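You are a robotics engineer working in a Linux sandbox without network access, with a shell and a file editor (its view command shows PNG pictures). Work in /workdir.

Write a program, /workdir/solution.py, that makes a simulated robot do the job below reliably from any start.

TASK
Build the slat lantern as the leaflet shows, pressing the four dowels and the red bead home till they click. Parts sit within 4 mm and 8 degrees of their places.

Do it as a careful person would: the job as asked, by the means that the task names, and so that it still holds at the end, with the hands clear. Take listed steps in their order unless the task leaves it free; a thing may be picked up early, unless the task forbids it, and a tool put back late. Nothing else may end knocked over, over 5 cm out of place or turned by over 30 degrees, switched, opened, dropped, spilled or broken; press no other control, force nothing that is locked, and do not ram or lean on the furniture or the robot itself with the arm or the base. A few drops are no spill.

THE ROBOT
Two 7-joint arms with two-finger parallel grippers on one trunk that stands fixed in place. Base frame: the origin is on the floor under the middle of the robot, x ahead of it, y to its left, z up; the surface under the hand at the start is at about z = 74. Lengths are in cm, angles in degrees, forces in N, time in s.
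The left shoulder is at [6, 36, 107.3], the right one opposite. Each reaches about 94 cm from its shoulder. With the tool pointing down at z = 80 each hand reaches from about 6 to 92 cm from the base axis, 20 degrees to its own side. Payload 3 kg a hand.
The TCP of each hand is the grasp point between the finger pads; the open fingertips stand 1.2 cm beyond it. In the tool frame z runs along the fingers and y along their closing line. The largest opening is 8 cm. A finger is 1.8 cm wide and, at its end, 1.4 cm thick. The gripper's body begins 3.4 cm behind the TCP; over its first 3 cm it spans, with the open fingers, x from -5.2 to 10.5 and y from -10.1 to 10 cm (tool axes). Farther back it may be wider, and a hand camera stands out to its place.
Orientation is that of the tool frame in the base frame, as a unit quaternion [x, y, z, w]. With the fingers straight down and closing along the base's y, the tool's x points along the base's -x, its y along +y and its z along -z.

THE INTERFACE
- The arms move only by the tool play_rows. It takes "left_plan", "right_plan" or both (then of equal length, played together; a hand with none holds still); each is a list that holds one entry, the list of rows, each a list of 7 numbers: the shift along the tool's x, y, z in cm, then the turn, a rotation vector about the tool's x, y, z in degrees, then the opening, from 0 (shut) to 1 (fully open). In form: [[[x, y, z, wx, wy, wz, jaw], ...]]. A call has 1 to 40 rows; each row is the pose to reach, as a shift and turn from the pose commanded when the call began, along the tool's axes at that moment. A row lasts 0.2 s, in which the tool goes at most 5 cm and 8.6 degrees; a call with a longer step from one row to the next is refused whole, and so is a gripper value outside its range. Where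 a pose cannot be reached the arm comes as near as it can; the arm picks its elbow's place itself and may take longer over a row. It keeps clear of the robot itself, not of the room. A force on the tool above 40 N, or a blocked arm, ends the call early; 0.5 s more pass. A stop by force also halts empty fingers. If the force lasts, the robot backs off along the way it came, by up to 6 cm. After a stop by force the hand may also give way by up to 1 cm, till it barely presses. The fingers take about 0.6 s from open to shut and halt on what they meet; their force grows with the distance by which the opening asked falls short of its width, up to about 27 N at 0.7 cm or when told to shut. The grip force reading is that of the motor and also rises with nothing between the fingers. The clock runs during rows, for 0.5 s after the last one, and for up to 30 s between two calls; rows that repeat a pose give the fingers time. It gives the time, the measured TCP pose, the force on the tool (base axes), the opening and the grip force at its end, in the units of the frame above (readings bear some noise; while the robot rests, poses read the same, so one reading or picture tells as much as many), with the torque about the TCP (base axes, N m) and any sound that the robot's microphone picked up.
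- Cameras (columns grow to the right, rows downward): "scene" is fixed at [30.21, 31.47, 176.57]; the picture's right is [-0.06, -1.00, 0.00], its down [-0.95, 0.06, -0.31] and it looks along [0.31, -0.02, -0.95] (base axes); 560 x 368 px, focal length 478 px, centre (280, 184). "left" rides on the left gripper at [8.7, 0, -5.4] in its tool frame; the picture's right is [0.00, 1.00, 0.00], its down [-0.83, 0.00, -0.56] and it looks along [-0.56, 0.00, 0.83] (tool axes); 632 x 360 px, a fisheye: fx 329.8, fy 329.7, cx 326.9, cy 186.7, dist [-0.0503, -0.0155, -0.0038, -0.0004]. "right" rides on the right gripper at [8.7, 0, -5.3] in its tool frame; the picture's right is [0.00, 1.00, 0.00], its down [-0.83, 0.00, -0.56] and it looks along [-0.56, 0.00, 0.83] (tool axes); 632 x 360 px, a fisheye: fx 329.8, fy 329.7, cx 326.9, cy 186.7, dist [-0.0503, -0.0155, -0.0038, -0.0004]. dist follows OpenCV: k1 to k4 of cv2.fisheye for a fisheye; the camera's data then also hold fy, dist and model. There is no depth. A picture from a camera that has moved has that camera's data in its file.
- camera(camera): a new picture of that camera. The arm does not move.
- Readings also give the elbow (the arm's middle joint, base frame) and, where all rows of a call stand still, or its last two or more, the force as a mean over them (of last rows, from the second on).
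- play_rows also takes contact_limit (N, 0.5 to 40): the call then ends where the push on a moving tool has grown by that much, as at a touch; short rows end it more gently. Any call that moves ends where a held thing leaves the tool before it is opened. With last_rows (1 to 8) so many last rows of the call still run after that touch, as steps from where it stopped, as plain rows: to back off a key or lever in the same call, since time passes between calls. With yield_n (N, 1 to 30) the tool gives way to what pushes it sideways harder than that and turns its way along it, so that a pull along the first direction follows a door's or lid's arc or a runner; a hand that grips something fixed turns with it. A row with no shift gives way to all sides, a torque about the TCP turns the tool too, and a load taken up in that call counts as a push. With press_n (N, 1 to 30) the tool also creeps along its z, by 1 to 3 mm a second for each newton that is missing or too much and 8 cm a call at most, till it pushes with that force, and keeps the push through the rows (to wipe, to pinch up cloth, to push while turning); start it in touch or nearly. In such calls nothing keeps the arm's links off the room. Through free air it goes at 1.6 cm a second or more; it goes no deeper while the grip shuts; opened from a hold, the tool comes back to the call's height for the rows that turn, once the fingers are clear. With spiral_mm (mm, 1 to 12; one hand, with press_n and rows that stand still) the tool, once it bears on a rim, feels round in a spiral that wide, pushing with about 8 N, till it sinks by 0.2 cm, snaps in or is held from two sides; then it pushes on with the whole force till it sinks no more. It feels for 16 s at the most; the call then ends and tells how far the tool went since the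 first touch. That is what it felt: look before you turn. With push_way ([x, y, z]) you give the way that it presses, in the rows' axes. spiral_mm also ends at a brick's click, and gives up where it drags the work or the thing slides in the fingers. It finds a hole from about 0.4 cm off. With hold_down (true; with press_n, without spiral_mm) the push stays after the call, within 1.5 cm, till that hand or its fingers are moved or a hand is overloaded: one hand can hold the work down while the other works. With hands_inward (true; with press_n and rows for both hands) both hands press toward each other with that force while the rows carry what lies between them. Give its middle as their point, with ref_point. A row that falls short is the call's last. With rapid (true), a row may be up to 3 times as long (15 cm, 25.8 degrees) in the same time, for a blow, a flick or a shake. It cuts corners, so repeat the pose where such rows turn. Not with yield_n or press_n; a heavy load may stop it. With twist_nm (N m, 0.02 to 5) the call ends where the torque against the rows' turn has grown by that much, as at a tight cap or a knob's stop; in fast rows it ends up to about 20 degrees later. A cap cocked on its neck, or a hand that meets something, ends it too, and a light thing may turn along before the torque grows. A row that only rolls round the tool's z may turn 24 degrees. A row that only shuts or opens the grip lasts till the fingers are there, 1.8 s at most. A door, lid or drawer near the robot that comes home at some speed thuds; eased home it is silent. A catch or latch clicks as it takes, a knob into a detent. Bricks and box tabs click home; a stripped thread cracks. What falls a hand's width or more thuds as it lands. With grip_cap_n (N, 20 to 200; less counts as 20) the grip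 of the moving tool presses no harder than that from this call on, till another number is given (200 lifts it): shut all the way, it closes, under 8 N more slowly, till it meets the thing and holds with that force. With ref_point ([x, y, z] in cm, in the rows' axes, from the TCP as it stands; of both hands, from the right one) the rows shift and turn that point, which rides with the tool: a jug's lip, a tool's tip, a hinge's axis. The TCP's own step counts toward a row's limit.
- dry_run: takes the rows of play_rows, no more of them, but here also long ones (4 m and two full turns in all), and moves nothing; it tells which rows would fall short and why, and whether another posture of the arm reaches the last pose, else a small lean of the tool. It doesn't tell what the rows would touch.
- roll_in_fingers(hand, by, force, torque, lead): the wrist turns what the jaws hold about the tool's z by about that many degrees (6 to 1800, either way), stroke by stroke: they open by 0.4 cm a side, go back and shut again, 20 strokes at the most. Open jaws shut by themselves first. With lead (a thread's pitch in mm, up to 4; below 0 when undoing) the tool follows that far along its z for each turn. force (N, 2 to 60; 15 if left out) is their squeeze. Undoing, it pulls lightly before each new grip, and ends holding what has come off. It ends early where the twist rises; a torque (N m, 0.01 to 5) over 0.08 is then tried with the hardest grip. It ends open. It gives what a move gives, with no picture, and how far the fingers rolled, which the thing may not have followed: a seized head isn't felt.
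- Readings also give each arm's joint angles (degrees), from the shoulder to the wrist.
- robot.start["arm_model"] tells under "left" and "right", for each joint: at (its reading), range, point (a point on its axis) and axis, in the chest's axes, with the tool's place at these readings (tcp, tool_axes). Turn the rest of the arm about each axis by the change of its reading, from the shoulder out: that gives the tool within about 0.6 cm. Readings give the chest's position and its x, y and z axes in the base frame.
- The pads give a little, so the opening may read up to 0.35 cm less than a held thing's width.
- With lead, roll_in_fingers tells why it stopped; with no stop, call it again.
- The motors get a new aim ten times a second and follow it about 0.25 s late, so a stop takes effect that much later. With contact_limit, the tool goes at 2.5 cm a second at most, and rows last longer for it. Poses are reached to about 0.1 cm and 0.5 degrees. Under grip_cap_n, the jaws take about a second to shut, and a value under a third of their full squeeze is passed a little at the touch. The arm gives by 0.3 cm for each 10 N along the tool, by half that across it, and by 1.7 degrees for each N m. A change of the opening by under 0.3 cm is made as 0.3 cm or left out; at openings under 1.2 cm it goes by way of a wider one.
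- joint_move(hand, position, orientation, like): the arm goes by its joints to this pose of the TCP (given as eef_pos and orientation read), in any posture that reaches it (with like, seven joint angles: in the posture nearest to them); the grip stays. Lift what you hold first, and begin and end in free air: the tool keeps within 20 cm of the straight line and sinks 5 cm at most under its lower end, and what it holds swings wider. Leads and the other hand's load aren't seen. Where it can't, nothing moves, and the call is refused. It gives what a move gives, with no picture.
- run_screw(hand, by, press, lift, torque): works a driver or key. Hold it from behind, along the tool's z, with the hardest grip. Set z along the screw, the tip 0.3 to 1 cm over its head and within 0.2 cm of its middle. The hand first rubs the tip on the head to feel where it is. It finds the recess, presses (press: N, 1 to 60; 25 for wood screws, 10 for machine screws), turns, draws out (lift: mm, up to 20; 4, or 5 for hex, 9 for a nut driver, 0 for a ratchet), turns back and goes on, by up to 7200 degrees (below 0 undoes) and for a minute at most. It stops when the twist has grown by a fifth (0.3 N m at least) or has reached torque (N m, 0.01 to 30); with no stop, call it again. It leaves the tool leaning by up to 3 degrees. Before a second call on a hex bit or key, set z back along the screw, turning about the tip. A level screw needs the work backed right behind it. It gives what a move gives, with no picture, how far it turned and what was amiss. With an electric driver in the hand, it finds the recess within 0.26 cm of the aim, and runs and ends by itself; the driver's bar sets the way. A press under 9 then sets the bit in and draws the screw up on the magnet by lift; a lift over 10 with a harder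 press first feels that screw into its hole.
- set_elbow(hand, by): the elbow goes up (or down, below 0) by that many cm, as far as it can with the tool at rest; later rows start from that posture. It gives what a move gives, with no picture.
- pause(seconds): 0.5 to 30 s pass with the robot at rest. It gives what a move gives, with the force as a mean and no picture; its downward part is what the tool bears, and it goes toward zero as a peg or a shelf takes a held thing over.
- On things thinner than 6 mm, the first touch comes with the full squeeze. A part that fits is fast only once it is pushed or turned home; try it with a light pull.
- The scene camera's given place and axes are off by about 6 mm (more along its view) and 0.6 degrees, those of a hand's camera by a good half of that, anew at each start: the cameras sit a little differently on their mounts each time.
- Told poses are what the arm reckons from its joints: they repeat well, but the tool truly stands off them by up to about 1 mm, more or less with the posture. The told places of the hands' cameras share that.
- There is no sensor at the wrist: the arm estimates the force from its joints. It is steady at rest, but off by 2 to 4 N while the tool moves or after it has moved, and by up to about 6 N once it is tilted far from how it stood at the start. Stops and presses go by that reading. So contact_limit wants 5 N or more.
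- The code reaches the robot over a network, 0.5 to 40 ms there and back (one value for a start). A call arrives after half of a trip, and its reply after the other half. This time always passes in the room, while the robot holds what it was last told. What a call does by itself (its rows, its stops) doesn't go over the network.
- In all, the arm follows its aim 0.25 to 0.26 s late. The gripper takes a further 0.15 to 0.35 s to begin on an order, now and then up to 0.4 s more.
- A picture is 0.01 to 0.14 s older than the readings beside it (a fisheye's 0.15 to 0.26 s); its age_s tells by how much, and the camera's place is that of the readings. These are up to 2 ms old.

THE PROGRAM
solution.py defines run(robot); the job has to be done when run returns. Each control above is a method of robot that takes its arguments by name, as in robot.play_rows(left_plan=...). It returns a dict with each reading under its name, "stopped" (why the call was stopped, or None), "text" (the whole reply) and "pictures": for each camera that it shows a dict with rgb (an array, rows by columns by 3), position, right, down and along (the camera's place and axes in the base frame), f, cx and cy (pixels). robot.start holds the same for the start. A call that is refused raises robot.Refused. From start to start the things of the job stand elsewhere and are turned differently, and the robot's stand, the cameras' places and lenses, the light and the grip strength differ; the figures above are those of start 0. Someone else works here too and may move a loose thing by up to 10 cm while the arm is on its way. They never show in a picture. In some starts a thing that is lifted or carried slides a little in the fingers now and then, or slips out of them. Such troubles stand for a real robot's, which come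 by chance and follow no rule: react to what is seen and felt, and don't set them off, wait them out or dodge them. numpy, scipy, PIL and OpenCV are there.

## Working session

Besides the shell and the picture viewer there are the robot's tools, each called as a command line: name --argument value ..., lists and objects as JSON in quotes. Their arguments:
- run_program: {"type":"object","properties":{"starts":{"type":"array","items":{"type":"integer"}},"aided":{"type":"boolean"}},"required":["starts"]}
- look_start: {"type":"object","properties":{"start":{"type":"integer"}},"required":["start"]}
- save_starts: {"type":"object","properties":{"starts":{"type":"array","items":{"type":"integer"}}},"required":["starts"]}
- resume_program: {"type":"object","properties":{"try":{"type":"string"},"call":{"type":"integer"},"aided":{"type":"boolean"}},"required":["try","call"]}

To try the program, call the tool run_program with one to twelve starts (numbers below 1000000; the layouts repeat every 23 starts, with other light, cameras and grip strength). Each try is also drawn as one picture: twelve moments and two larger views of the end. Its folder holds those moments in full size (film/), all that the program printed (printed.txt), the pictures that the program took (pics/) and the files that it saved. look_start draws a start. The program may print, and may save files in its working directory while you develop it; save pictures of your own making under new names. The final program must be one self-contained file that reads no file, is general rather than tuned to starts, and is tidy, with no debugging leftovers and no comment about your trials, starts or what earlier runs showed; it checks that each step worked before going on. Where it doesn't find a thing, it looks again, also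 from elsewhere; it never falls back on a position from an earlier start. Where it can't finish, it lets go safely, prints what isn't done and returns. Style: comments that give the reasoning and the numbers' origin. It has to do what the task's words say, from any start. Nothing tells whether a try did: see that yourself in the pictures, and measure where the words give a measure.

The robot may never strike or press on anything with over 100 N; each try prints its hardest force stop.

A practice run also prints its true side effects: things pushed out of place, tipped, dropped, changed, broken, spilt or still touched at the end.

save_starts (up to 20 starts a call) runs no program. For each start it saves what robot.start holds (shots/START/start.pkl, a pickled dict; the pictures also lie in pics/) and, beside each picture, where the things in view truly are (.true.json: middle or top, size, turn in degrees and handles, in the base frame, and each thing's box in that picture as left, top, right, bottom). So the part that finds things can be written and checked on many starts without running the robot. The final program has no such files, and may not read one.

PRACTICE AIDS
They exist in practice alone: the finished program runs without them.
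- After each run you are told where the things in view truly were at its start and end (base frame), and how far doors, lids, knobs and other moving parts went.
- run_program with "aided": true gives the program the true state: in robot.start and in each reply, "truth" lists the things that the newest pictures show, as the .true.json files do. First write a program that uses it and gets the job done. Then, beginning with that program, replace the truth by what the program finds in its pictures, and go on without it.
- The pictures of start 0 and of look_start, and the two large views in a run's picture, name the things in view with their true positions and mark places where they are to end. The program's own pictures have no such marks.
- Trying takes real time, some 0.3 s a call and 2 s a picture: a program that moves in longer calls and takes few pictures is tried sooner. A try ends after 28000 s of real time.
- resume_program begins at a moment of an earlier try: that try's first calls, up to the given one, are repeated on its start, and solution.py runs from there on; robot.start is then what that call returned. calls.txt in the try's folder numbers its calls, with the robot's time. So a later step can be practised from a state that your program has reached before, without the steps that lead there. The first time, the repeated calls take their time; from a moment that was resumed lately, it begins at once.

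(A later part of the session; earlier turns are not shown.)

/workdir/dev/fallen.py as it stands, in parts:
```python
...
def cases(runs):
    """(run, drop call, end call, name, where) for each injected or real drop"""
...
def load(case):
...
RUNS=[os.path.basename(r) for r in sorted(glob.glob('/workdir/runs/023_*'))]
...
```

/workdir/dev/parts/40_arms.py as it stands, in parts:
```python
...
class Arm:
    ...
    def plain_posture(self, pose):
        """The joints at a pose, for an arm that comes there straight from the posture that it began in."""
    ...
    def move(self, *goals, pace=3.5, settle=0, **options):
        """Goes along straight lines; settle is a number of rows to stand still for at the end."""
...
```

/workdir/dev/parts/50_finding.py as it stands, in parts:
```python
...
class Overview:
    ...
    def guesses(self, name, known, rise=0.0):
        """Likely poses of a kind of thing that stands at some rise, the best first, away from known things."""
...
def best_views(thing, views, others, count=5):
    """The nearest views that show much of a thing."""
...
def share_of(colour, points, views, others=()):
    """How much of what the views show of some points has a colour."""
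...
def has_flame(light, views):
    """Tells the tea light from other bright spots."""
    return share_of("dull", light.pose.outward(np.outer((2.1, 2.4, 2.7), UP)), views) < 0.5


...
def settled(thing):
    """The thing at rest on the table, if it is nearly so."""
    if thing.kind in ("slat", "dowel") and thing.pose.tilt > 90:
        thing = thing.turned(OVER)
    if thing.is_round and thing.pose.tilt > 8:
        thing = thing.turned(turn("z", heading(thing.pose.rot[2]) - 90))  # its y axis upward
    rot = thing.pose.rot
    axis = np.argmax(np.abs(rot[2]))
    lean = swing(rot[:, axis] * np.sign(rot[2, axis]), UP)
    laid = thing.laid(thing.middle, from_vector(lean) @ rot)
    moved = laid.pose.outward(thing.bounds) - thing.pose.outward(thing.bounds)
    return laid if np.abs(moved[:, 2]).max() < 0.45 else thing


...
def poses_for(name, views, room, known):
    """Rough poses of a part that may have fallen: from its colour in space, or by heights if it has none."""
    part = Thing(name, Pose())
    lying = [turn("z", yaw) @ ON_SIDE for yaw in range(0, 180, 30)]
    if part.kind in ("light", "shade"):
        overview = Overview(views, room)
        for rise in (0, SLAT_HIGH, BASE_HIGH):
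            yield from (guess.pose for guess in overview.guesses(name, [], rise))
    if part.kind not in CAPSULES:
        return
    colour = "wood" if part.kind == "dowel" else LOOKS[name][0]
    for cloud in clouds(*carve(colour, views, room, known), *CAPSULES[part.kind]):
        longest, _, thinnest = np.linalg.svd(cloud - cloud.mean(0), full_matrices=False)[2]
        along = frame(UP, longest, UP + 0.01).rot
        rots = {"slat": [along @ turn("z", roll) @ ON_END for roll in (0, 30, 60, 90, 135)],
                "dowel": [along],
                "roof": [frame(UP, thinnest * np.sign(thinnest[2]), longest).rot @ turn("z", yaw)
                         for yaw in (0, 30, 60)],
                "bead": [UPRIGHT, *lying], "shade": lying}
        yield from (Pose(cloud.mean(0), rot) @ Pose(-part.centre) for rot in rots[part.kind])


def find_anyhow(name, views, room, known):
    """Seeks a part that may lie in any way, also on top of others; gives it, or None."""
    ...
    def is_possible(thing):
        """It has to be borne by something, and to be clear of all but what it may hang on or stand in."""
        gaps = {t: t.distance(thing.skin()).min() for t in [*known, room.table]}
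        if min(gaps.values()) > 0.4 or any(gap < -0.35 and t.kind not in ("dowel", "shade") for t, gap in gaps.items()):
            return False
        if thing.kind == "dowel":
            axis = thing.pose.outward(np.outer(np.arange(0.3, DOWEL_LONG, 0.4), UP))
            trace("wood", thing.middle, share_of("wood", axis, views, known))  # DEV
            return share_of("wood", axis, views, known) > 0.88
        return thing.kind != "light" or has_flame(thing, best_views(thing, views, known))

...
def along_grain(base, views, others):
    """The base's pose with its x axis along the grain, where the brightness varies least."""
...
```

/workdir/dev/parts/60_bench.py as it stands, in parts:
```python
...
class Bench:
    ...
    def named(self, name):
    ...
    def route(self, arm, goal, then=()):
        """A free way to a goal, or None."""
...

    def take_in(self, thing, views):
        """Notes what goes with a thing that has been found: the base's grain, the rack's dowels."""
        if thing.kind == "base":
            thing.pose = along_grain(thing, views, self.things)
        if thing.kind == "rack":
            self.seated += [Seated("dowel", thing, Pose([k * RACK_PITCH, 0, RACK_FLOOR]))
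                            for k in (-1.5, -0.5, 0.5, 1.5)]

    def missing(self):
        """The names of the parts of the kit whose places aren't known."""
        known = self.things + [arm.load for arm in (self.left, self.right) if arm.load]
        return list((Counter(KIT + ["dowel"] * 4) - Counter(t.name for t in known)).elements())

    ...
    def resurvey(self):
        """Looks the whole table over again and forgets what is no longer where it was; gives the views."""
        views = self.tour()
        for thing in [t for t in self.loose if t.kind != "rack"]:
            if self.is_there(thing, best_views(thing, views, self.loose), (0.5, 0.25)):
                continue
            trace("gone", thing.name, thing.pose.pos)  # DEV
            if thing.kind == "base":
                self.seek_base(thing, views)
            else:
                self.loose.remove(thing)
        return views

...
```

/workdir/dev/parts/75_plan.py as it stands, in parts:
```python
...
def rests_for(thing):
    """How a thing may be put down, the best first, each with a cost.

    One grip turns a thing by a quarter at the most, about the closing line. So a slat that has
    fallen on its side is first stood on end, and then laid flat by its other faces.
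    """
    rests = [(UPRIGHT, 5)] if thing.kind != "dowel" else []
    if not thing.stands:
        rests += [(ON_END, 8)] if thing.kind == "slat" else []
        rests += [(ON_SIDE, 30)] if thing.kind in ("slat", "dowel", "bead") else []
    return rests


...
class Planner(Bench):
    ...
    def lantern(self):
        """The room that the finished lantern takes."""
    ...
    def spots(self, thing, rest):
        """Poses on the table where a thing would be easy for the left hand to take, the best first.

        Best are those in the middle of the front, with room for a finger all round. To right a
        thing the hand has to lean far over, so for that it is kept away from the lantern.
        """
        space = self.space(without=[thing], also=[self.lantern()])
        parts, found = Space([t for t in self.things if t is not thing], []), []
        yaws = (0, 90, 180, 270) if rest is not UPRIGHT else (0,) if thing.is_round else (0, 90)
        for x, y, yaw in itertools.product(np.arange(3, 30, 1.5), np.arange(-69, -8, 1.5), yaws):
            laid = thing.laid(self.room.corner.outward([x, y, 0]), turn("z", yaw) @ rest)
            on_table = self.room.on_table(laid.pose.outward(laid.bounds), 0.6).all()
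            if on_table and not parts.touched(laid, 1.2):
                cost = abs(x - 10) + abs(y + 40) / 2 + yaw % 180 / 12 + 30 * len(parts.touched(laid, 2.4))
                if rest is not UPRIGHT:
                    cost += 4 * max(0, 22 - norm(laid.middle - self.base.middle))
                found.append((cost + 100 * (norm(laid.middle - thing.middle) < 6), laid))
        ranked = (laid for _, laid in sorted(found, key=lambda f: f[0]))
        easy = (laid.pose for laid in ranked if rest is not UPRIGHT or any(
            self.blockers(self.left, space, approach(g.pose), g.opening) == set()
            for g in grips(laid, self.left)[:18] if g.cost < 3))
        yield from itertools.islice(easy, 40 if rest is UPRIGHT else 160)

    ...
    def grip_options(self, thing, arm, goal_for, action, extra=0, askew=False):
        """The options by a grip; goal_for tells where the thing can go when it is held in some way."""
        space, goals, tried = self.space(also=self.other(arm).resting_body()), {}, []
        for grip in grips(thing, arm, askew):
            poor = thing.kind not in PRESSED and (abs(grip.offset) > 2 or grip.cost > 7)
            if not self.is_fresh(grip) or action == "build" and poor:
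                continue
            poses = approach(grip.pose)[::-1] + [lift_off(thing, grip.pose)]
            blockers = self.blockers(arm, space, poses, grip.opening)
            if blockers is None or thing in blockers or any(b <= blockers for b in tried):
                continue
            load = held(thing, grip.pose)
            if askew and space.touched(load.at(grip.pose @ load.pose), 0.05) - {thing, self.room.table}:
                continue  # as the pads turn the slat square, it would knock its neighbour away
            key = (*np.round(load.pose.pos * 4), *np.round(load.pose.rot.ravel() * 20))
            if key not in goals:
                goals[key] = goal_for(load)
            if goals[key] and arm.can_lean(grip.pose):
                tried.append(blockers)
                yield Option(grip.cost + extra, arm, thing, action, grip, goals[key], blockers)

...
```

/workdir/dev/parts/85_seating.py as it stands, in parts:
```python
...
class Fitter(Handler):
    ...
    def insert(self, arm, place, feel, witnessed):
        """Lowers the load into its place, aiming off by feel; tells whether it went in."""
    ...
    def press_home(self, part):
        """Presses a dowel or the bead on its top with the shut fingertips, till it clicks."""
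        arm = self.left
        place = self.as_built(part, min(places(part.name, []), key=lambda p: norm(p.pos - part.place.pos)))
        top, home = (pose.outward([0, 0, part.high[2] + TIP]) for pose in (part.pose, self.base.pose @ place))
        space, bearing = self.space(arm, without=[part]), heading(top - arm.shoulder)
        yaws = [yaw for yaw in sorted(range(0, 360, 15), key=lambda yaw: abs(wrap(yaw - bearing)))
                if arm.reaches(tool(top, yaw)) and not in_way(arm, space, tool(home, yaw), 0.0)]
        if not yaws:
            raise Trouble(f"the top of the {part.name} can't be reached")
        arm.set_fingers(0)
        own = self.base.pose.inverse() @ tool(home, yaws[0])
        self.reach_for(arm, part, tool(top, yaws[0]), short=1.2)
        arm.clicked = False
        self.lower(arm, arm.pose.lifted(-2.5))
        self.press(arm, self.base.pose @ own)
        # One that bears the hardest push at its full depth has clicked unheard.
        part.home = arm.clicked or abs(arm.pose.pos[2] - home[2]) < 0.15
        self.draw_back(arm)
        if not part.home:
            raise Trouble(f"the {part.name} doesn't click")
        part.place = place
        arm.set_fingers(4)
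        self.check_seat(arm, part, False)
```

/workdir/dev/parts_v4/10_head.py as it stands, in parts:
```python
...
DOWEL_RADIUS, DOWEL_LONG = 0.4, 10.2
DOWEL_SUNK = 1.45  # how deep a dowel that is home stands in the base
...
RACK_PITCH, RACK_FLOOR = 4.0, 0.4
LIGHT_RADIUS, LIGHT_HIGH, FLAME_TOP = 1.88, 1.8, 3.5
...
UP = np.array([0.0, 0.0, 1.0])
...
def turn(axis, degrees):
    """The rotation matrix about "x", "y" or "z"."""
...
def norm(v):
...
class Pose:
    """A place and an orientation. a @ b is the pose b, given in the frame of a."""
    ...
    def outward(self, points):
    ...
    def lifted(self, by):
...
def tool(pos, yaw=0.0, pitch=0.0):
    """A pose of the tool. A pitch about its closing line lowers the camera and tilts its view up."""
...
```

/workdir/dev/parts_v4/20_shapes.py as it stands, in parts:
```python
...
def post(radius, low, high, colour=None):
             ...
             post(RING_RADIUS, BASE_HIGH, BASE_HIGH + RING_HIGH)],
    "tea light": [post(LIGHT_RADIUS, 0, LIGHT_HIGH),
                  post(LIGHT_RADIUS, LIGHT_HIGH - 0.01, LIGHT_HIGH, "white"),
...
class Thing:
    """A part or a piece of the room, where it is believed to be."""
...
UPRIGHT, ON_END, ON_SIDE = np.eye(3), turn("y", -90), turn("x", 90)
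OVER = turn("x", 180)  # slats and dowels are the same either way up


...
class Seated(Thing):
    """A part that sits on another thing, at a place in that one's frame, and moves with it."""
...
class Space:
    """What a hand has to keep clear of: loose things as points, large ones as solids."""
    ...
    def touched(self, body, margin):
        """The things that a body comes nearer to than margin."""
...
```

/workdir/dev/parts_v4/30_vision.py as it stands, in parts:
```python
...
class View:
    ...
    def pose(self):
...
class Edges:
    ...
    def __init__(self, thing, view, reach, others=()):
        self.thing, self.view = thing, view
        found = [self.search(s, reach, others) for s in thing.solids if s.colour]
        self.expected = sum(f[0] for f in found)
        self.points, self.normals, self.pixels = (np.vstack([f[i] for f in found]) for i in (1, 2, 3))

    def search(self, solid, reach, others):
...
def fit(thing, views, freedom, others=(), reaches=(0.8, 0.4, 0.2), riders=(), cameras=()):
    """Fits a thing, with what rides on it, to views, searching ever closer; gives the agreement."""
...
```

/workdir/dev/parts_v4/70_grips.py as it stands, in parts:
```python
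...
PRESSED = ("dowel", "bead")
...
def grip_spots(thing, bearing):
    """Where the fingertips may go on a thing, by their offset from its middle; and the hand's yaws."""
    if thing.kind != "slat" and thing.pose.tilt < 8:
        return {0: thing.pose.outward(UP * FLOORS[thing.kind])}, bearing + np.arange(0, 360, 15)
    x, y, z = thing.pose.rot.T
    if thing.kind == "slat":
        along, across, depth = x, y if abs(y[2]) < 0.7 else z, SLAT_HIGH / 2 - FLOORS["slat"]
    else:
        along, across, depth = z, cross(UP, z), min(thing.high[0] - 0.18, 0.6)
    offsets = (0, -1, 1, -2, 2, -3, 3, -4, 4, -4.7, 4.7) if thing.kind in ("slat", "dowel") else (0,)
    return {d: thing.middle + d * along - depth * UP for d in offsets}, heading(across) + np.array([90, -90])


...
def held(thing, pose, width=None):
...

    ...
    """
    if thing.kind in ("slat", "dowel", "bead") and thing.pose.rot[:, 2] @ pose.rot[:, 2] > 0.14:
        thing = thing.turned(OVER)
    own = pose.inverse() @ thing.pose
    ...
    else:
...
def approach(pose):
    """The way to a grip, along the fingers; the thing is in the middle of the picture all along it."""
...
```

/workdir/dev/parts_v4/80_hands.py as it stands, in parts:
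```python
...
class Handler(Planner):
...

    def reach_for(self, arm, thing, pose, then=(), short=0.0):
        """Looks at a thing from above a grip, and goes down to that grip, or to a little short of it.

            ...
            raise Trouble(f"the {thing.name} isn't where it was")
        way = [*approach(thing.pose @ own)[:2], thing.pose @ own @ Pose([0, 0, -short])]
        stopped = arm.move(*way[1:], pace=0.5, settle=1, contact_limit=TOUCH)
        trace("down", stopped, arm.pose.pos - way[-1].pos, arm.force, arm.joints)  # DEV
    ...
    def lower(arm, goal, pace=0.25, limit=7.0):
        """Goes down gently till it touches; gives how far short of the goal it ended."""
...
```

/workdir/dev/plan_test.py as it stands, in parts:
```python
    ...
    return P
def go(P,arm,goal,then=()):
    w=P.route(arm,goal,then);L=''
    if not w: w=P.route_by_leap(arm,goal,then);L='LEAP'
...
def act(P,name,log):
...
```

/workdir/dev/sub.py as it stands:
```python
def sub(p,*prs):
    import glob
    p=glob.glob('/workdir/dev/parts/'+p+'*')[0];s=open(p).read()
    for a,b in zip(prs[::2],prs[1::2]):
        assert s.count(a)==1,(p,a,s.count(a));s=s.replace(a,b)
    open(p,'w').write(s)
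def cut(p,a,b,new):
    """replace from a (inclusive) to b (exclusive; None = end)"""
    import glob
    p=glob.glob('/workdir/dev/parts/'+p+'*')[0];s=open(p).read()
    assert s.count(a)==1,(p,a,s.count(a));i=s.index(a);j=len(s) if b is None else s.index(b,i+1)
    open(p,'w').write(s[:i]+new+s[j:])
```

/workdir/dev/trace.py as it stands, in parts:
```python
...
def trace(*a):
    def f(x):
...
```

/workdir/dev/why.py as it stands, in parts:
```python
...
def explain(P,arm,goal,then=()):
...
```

```bash
cd /workdir && cat > /tmp/d5.py <<'EOF'
import sys; sys.path.insert(0,'/workdir/dev')
from fallen import *
for c in cases([f'024_start{k}' for k in (70,71,72,73,74,75,76,78)]+RUNS[:3]):
    if c[3]!='dowel' and c[2]>130: continue
    b,V,name=load(c);rack=b.named('rack')[0];out=[]
    for k in (-1.5,-.5,.5,1.5):
        d=Seated('dowel',rack,Pose([k*4,0,.4]));there=any(norm(t.pose.pos-d.pose.pos)<1 for t in b.seated)
        oth=[t for t in b.things if norm(t.pose.pos-d.pose.pos)>1]
        ax=d.pose.outward(np.outer(np.arange(2.5,DOWEL_LONG,0.4),UP))
        tw=Thing('dowel',d.pose);s=fit(tw,best_views(tw,V,oth,3),(.1,.1,0,1.5,1.5,0),oth,(.5,.3,.2))
        out.append(f"{'Y' if there else 'n'} {share_of('wood',ax,V,oth):.2f} {s:.2f}")
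    print(c[0],c[2],' | '.join(out))
EOF
python3 /tmp/d5.py
```

```text
024_start70 52 Y 0.99 0.71 | Y 0.99 0.62 | Y 1.00 0.67 | Y 0.99 0.49
024_start70 87 Y 0.99 0.70 | Y 0.99 0.62 | Y 1.00 0.66 | Y 0.99 0.49
024_start70 201 n 0.22 0.00 | n 0.25 0.00 | Y 1.00 0.68 | Y 1.00 0.49
024_start70 324 n 0.21 0.00 | n 0.39 0.16 | Y 0.47 0.00 | n 0.46 0.00
024_start71 74 Y 1.00 0.62 | Y 0.99 0.66 | Y 0.99 0.71 | Y 1.00 0.57
024_start71 188 n 0.22 0.00 | n 0.25 0.00 | n 0.24 0.00 | Y 0.99 0.52
024_start72 76 Y 0.99 0.70 | Y 0.99 0.73 | Y 1.00 0.76 | Y 1.00 0.72
024_start72 148 n 0.19 0.00 | n 0.24 0.00 | Y 1.00 0.76 | Y 0.99 0.70
024_start72 181 n 0.18 0.00 | n 0.23 0.00 | Y 0.99 0.75 | Y 0.99 0.70
024_start73 74 Y 1.00 0.42 | Y 1.00 0.58 | Y 1.00 0.64 | Y 1.00 0.51
024_start73 136 n 0.50 0.00 | Y 1.00 0.52 | Y 1.00 0.63 | Y 1.00 0.52
024_start73 197 n 0.44 0.00 | n 0.42 0.00 | Y 1.00 0.69 | Y 1.00 0.52
024_start73 269 n 0.39 0.00 | n 0.36 0.00 | n 0.35 0.00 | n 0.47 0.00
024_start74 62 Y 0.99 0.70 | Y 0.99 0.59 | Y 1.00 0.73 | Y 0.99 0.55
024_start74 177 n 0.22 0.00 | n 0.23 0.00 | n 0.24 0.00 | Y 0.99 0.55
024_start75 50 Y 1.00 0.66 | Y 1.00 0.73 | Y 1.00 0.69 | Y 0.99 0.54
024_start75 119 Y 1.00 0.67 | Y 0.99 0.71 | Y 1.00 0.69 | Y 0.99 0.54
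024_start75 183 n 0.32 0.00 | Y 0.99 0.76 | Y 0.99 0.70 | Y 0.99 0.53
024_start75 269 n 0.28 0.00 | n 0.25 0.00 | Y 1.00 0.71 | n 0.34 0.00
024_start76 60 Y 1.00 0.73 | Y 0.99 0.74 | Y 1.00 0.73 | Y 0.99 0.54
024_start76 185 n 0.22 0.00 | n 0.24 0.00 | n 0.24 0.00 | Y 0.99 0.49
023_start49 60 Y 0.99 0.71 | Y 0.99 0.75 | Y 1.00 0.77 | Y 0.99 0.69
023_start50 60 Y 1.00 0.43 | Y 1.00 0.62 | Y 1.00 0.64 | Y 1.00 0.57
023_start50 178 n 0.48 0.00 | n 0.42 0.00 | Y 1.00 0.53 | Y 1.00 0.57
023_start50 251 n 0.40 0.00 | n 0.37 0.00 | n 0.41 0.09 | n 0.45 0.00
023_start54 76 Y 0.99 0.45 | Y 0.99 0.49 | Y 1.00 0.56 | Y 0.99 0.55
023_start54 212 n 0.21 0.00 | n 0.25 0.00 | n 0.24 0.00 | Y 1.00 0.59
```

```bash
cd /workdir && cat > /tmp/e5.py <<'EOF'
import sys; sys.path.insert(0,'/workdir/dev')
from sub import *
sub('20','"tea light": [post(LIGHT_RADIUS, 0, LIGHT_HIGH),','"tea light": [post(LIGHT_RADIUS, 0, LIGHT_HIGH, "white"),',
'# slats and dowels are the same either way up','# slats, dowels, bead and shade are the same either way up')
sub('30','''        found = [self.search(s, reach, others) for s in thing.solids if s.colour]
''','''        solids = [s for s in thing.solids if s.colour]
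        if thing.kind == "light":  # while it is upright, only its top stands out from the table
            solids = solids[-1:] if thing.pose.tilt < 20 else solids[:1]
        found = [self.search(s, reach, others) for s in solids]
''')
sub('50','''    """Tells the tea light from other bright spots."""
    return share_of("dull", light.pose.outward(np.outer((2.1, 2.4, 2.7), UP)), views) < 0.5
''','''    """Tells the tea light from other bright spots, and its top from its foot."""
    body = Thing(light.name, light.pose, light.solids[:1])
    return share_of("dull", light.pose.outward(np.outer((2.1, 2.4, 2.7), UP)), views, [body]) < 0.5


def is_wood(dowel, views, others):
    """Where a dowel is, nearly all of its axis shows wood; where there is none, half of it at the most."""
    return share_of("wood", dowel.pose.outward(np.outer(np.arange(0.3, DOWEL_LONG, 0.4), UP)), views, others) > 0.88
''',
'''            axis = thing.pose.outward(np.outer(np.arange(0.3, DOWEL_LONG, 0.4), UP))
            trace("wood", thing.middle, share_of("wood", axis, views, known))  # DEV
            return share_of("wood", axis, views, known) > 0.88
''','''            return is_wood(thing, views, known)
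''',
'''            yield from (guess.pose for guess in overview.guesses(name, [], rise))
''','''            yield from (guess.pose for guess in overview.guesses(name, [], rise))
    if part.kind == "light":  # on its rim, or overturned and propped up by its flame
        spots = [guess.pose.pos + UP * 1.3 for guess in overview.guesses(name, known, 0.6)][:3]
        for spot, tilt, yaw in itertools.product(spots, (90, 138), range(0, 360, 60)):
            yield Pose(spot, turn("z", yaw) @ turn("x", tilt)) @ Pose(-UP * LIGHT_HIGH / 2)
''',
'''if thing.kind in ("slat", "dowel") and thing.pose.tilt > 90:''','''if thing.kind in REVERSIBLE and thing.pose.tilt > 90:''')
sub('20','''OVER = turn("x", 180)  # slats, dowels, bead and shade are the same either way up''',
'''OVER = turn("x", 180)
REVERSIBLE = ("slat", "dowel", "bead", "shade")  # these are the same either way up''')
sub('70','if thing.kind in ("slat", "dowel", "bead") and thing.pose.rot','if thing.kind in REVERSIBLE and thing.pose.rot',
'''    offsets = (0, -1, 1, -2, 2, -3, 3, -4, 4, -4.7, 4.7) if thing.kind in ("slat", "dowel") else (0,)
''','''    offsets = {"shade": (0, -1, 1, -2, 2), "light": (-0.85,), "roof": (0,), "bead": (0,)}.get(
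        thing.kind, (0, -1, 1, -2, 2, -3, 3, -4, 4, -4.7, 4.7))
''')
sub('75','''if thing.kind in ("slat", "dowel", "bead") else []''','''if thing.kind not in ("roof", "shade") else []''',
'''            poor = thing.kind not in PRESSED and (abs(grip.offset) > 2 or grip.cost > 7)
''','''            poor = thing.kind not in PRESSED and (abs(grip.offset) > 2 or grip.cost > 7)
            poor |= thing.kind != "dowel" and thing.pose.tilt > 30
''')
cut('60','''    def take_in(self, thing, views):''','    def missing','''    def take_in(self, thing, views):
        """Notes what goes with a thing that has been found: the base's grain, the rack's dowels."""
        if thing.kind == "base":
            thing.pose = along_grain(thing, views, self.things)
        if thing.kind == "rack":
            self.seated = [t for t in self.seated if t.holder is not thing]
            dowels = [Seated("dowel", thing, Pose([k * RACK_PITCH, 0, RACK_FLOOR])) for k in (-1.5, -0.5, 0.5, 1.5)]
            self.seated += [dowel for dowel in dowels if is_wood(dowel, views, self.things)]

''')
sub('60','''        for thing in [t for t in self.loose if t.kind != "rack"]:
            if self.is_there''','''        for rack in self.named("rack"):  # it is fixed to the table, but its dowels may be gone
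            self.take_in(rack, views)
        for thing in [t for t in self.loose if t.kind != "rack"]:
            if self.is_there''')
sub('85','''        self.reach_for(arm, part, tool(top, yaws[0]), short=1.2)
        arm.clicked = False
        self.lower(arm, arm.pose.lifted(-2.5))
''','''        self.reach_for(arm, part, tool([*top[:2], home[2] + DOWEL_SUNK + 0.6], yaws[0]))
        arm.clicked = False
        self.lower(arm, arm.pose.lifted(-DOWEL_SUNK - 1))
''')
sub('80','''then=(), short=0.0):
        """Looks at a thing from above a grip, and goes down to that grip, or to a little short of it.''','''then=()):
        """Looks at a thing from above a grip, and goes down to that grip.''',
'''        way = [*approach(thing.pose @ own)[:2], thing.pose @ own @ Pose([0, 0, -short])]
        stopped = arm.move(*way[1:], pace=0.5''','''        way = approach(thing.pose @ own)
        stopped = arm.move(way[1], way[-1], pace=0.5''')
EOF
python3 /tmp/e5.py; cat > /tmp/d6.py <<'EOF'
import sys; sys.path.insert(0,'/workdir/dev')
from fallen import *
import plan_test as pt
for run,i in (('024_start79',0),('024_start77',-1)):
    b,V,name=load(cases([run])[i]);t0=time.time();f=find_anyhow(name,V,b.room,b.things);print(name,f.middle,f.pose.tilt,f.rests,time.time()-t0);b.loose.append(f)
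    log=[]
    for k in range(4):
        t0=time.time();done=pt.act(b,name,log);print(log[-1],f.middle,round(f.pose.tilt),round(time.time()-t0))
        if done: break
EOF
python3 /tmp/d6.py 2>&1 | tail -20
```

```text
tea light [74.472  3.223 75.25 ] 135.11589620485807 False 7.115274906158447
SHIFT:ss [74.472  3.223 75.25 ] 135 5
SHIFTend:tlo-0.85^6 [56.4  -0.6  75.88] 90 6
SHIFT:ss~ [56.4  -0.6  75.88] 90 8
SHIFT:ss [56.4  -0.6  75.88] 90 8
shade [60.446 17.609 76.9  ] 90.00000011129555 True 3.7657196521759033
SHIFT:ssp-44o-1!carry [56.5  8.2 77.3] 0 75
ss!route [56.5  8.2 77.3] 0 1
```

```bash
cd /workdir && cat > /tmp/e6.py <<'EOF'
import sys; sys.path.insert(0,'/workdir/dev')
from sub import *
cut('75','        Best are those in the middle of the front','        ranked = (','''        Best are those in the middle of the front, with room for a finger all round. To right a
        thing the hand has to lean far over, so what isn't upright is kept apart from what is tall.
        """
        space = self.space(without=[thing], also=[self.lantern()])
        others = [t for t in self.things if t is not thing]
        parts, found = Space(others, []), []
        if rest is UPRIGHT:
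            apart = [t for t in others if t in self.loose and not t.stands and thing.high[2] > 3]
        else:
            apart = [t for t in others if t.kind in ("base", "shade")]
        yaws = (0, 90, 180, 270) if rest is not UPRIGHT else (0,) if thing.is_round else (0, 90)
        for x, y, yaw in itertools.product(np.arange(3, 30, 1.5), np.arange(-69, -8, 1.5), yaws):
            laid = thing.laid(self.room.corner.outward([x, y, 0]), turn("z", yaw) @ rest)
            on_table = self.room.on_table(laid.pose.outward(laid.bounds), 0.6).all()
            if on_table and not parts.touched(laid, 1.2):
                cost = abs(x - 10) + abs(y + 40) / 2 + yaw % 180 / 12 + 30 * len(parts.touched(laid, 2.4))
                cost += sum(4 * max(0, 22 - norm(laid.middle - t.middle)) for t in apart)
                found.append((cost + 100 * (norm(laid.middle - thing.middle) < 6), laid))
''')
EOF
python3 /tmp/e6.py; cat >> /tmp/d6.py <<'EOF'
EOF
cat > /tmp/d7.py <<'EOF'
import sys; sys.path.insert(0,'/workdir/dev')
from fallen import *
import plan_test as pt, why
b,V,name=load(cases(['024_start77'])[-1]);f=find_anyhow(name,V,b.room,b.things);b.loose.append(f)
og=pt.go
def go(P,arm,goal,then=()):
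    if not P.route(arm,goal,then): why.explain(P,arm,goal,then);print(arm.plain_posture(goal).round(),arm.plain_posture(then[0]).round());sys.exit()
    return og(P,arm,goal,then)
pt.go=go;log=[];pt.act(b,name,log)
EOF
(python3 /tmp/d6.py 2>&1 | head -5) & python3 /tmp/d7.py 2>&1 | tail; wait
```

```text
ROUTE left from [61.752 17.472 78.788] [ 2.303 43.959 -5.701] to [55.642  8.43  80.713] [ -6.021 -45.731 -14.184] joints [17. 58. -1. 70.  8. 95.  7.] spare 4.1 30.8 roll 57 81 steep 46
  start ['table'] ['table'] []
  goal [] [] []
  elbow tries 13 NONE
   bad [56.078  9.076 81.288] [ 49.  35. -16. 139.  11. -31.  13.] []
   end [ 51.  44. -16. 137.  14. -42.  15.] [] False
   bad [58.697 12.951 83.713] [ 40.  32. -13. 141.   7. -34.   9.] []
   end [ 47.  43. -11. 137.  17. -43.  10.] [] False
[  47.   28.  -12.  124.  182.   18. -149.] [ -55.   47.   69.  146. -135.   39.   94.]
tea light [74.472  3.223 75.25 ] 135.11589620485807 False 6.861114263534546
SHIFT:ss [74.472  3.223 75.25 ] 135 5
SHIFTend:tlp-12o-0.85LEAP~~^6 [54.9  29.4  75.88] 90 12
SHIFTside:tlo-0.85~^4 [ 71.4  -17.1   75.88] 90 5
SHIFTend:tlRo-0.85~ [ 71.4  -11.1   75.88] 90 3
```

```bash
cd /workdir && ls && ls dev dev/parts && wc -l dev/parts/*.py
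```

```text
__pycache__
dev
pics
runs
shots
solution.py
start0
v
dev:
base.py
build.sh
cal
cam.py
data.py
exp
fallen.py
lib.py
mont.py
parts
parts_v1
parts_v2
parts_v3
parts_v4
plan_all.sh
plan_test.py
rep.py
resume.sh
stuck.py
sub.py
top.py
tr.sh
trace.py
why.py
x_drop.py

dev/parts:
10_head.py
20_shapes.py
30_vision.py
40_arms.py
50_finding.py
60_bench.py
70_grips.py
75_plan.py
80_hands.py
85_seating.py
90_job.py
   146 dev/parts/10_head.py
   280 dev/parts/20_shapes.py
   260 dev/parts/30_vision.py
   233 dev/parts/40_arms.py
   301 dev/parts/50_finding.py
   381 dev/parts/60_bench.py
   177 dev/parts/70_grips.py
   256 dev/parts/75_plan.py
   140 dev/parts/80_hands.py
   217 dev/parts/85_seating.py
   141 dev/parts/90_job.py
  2532 total
```

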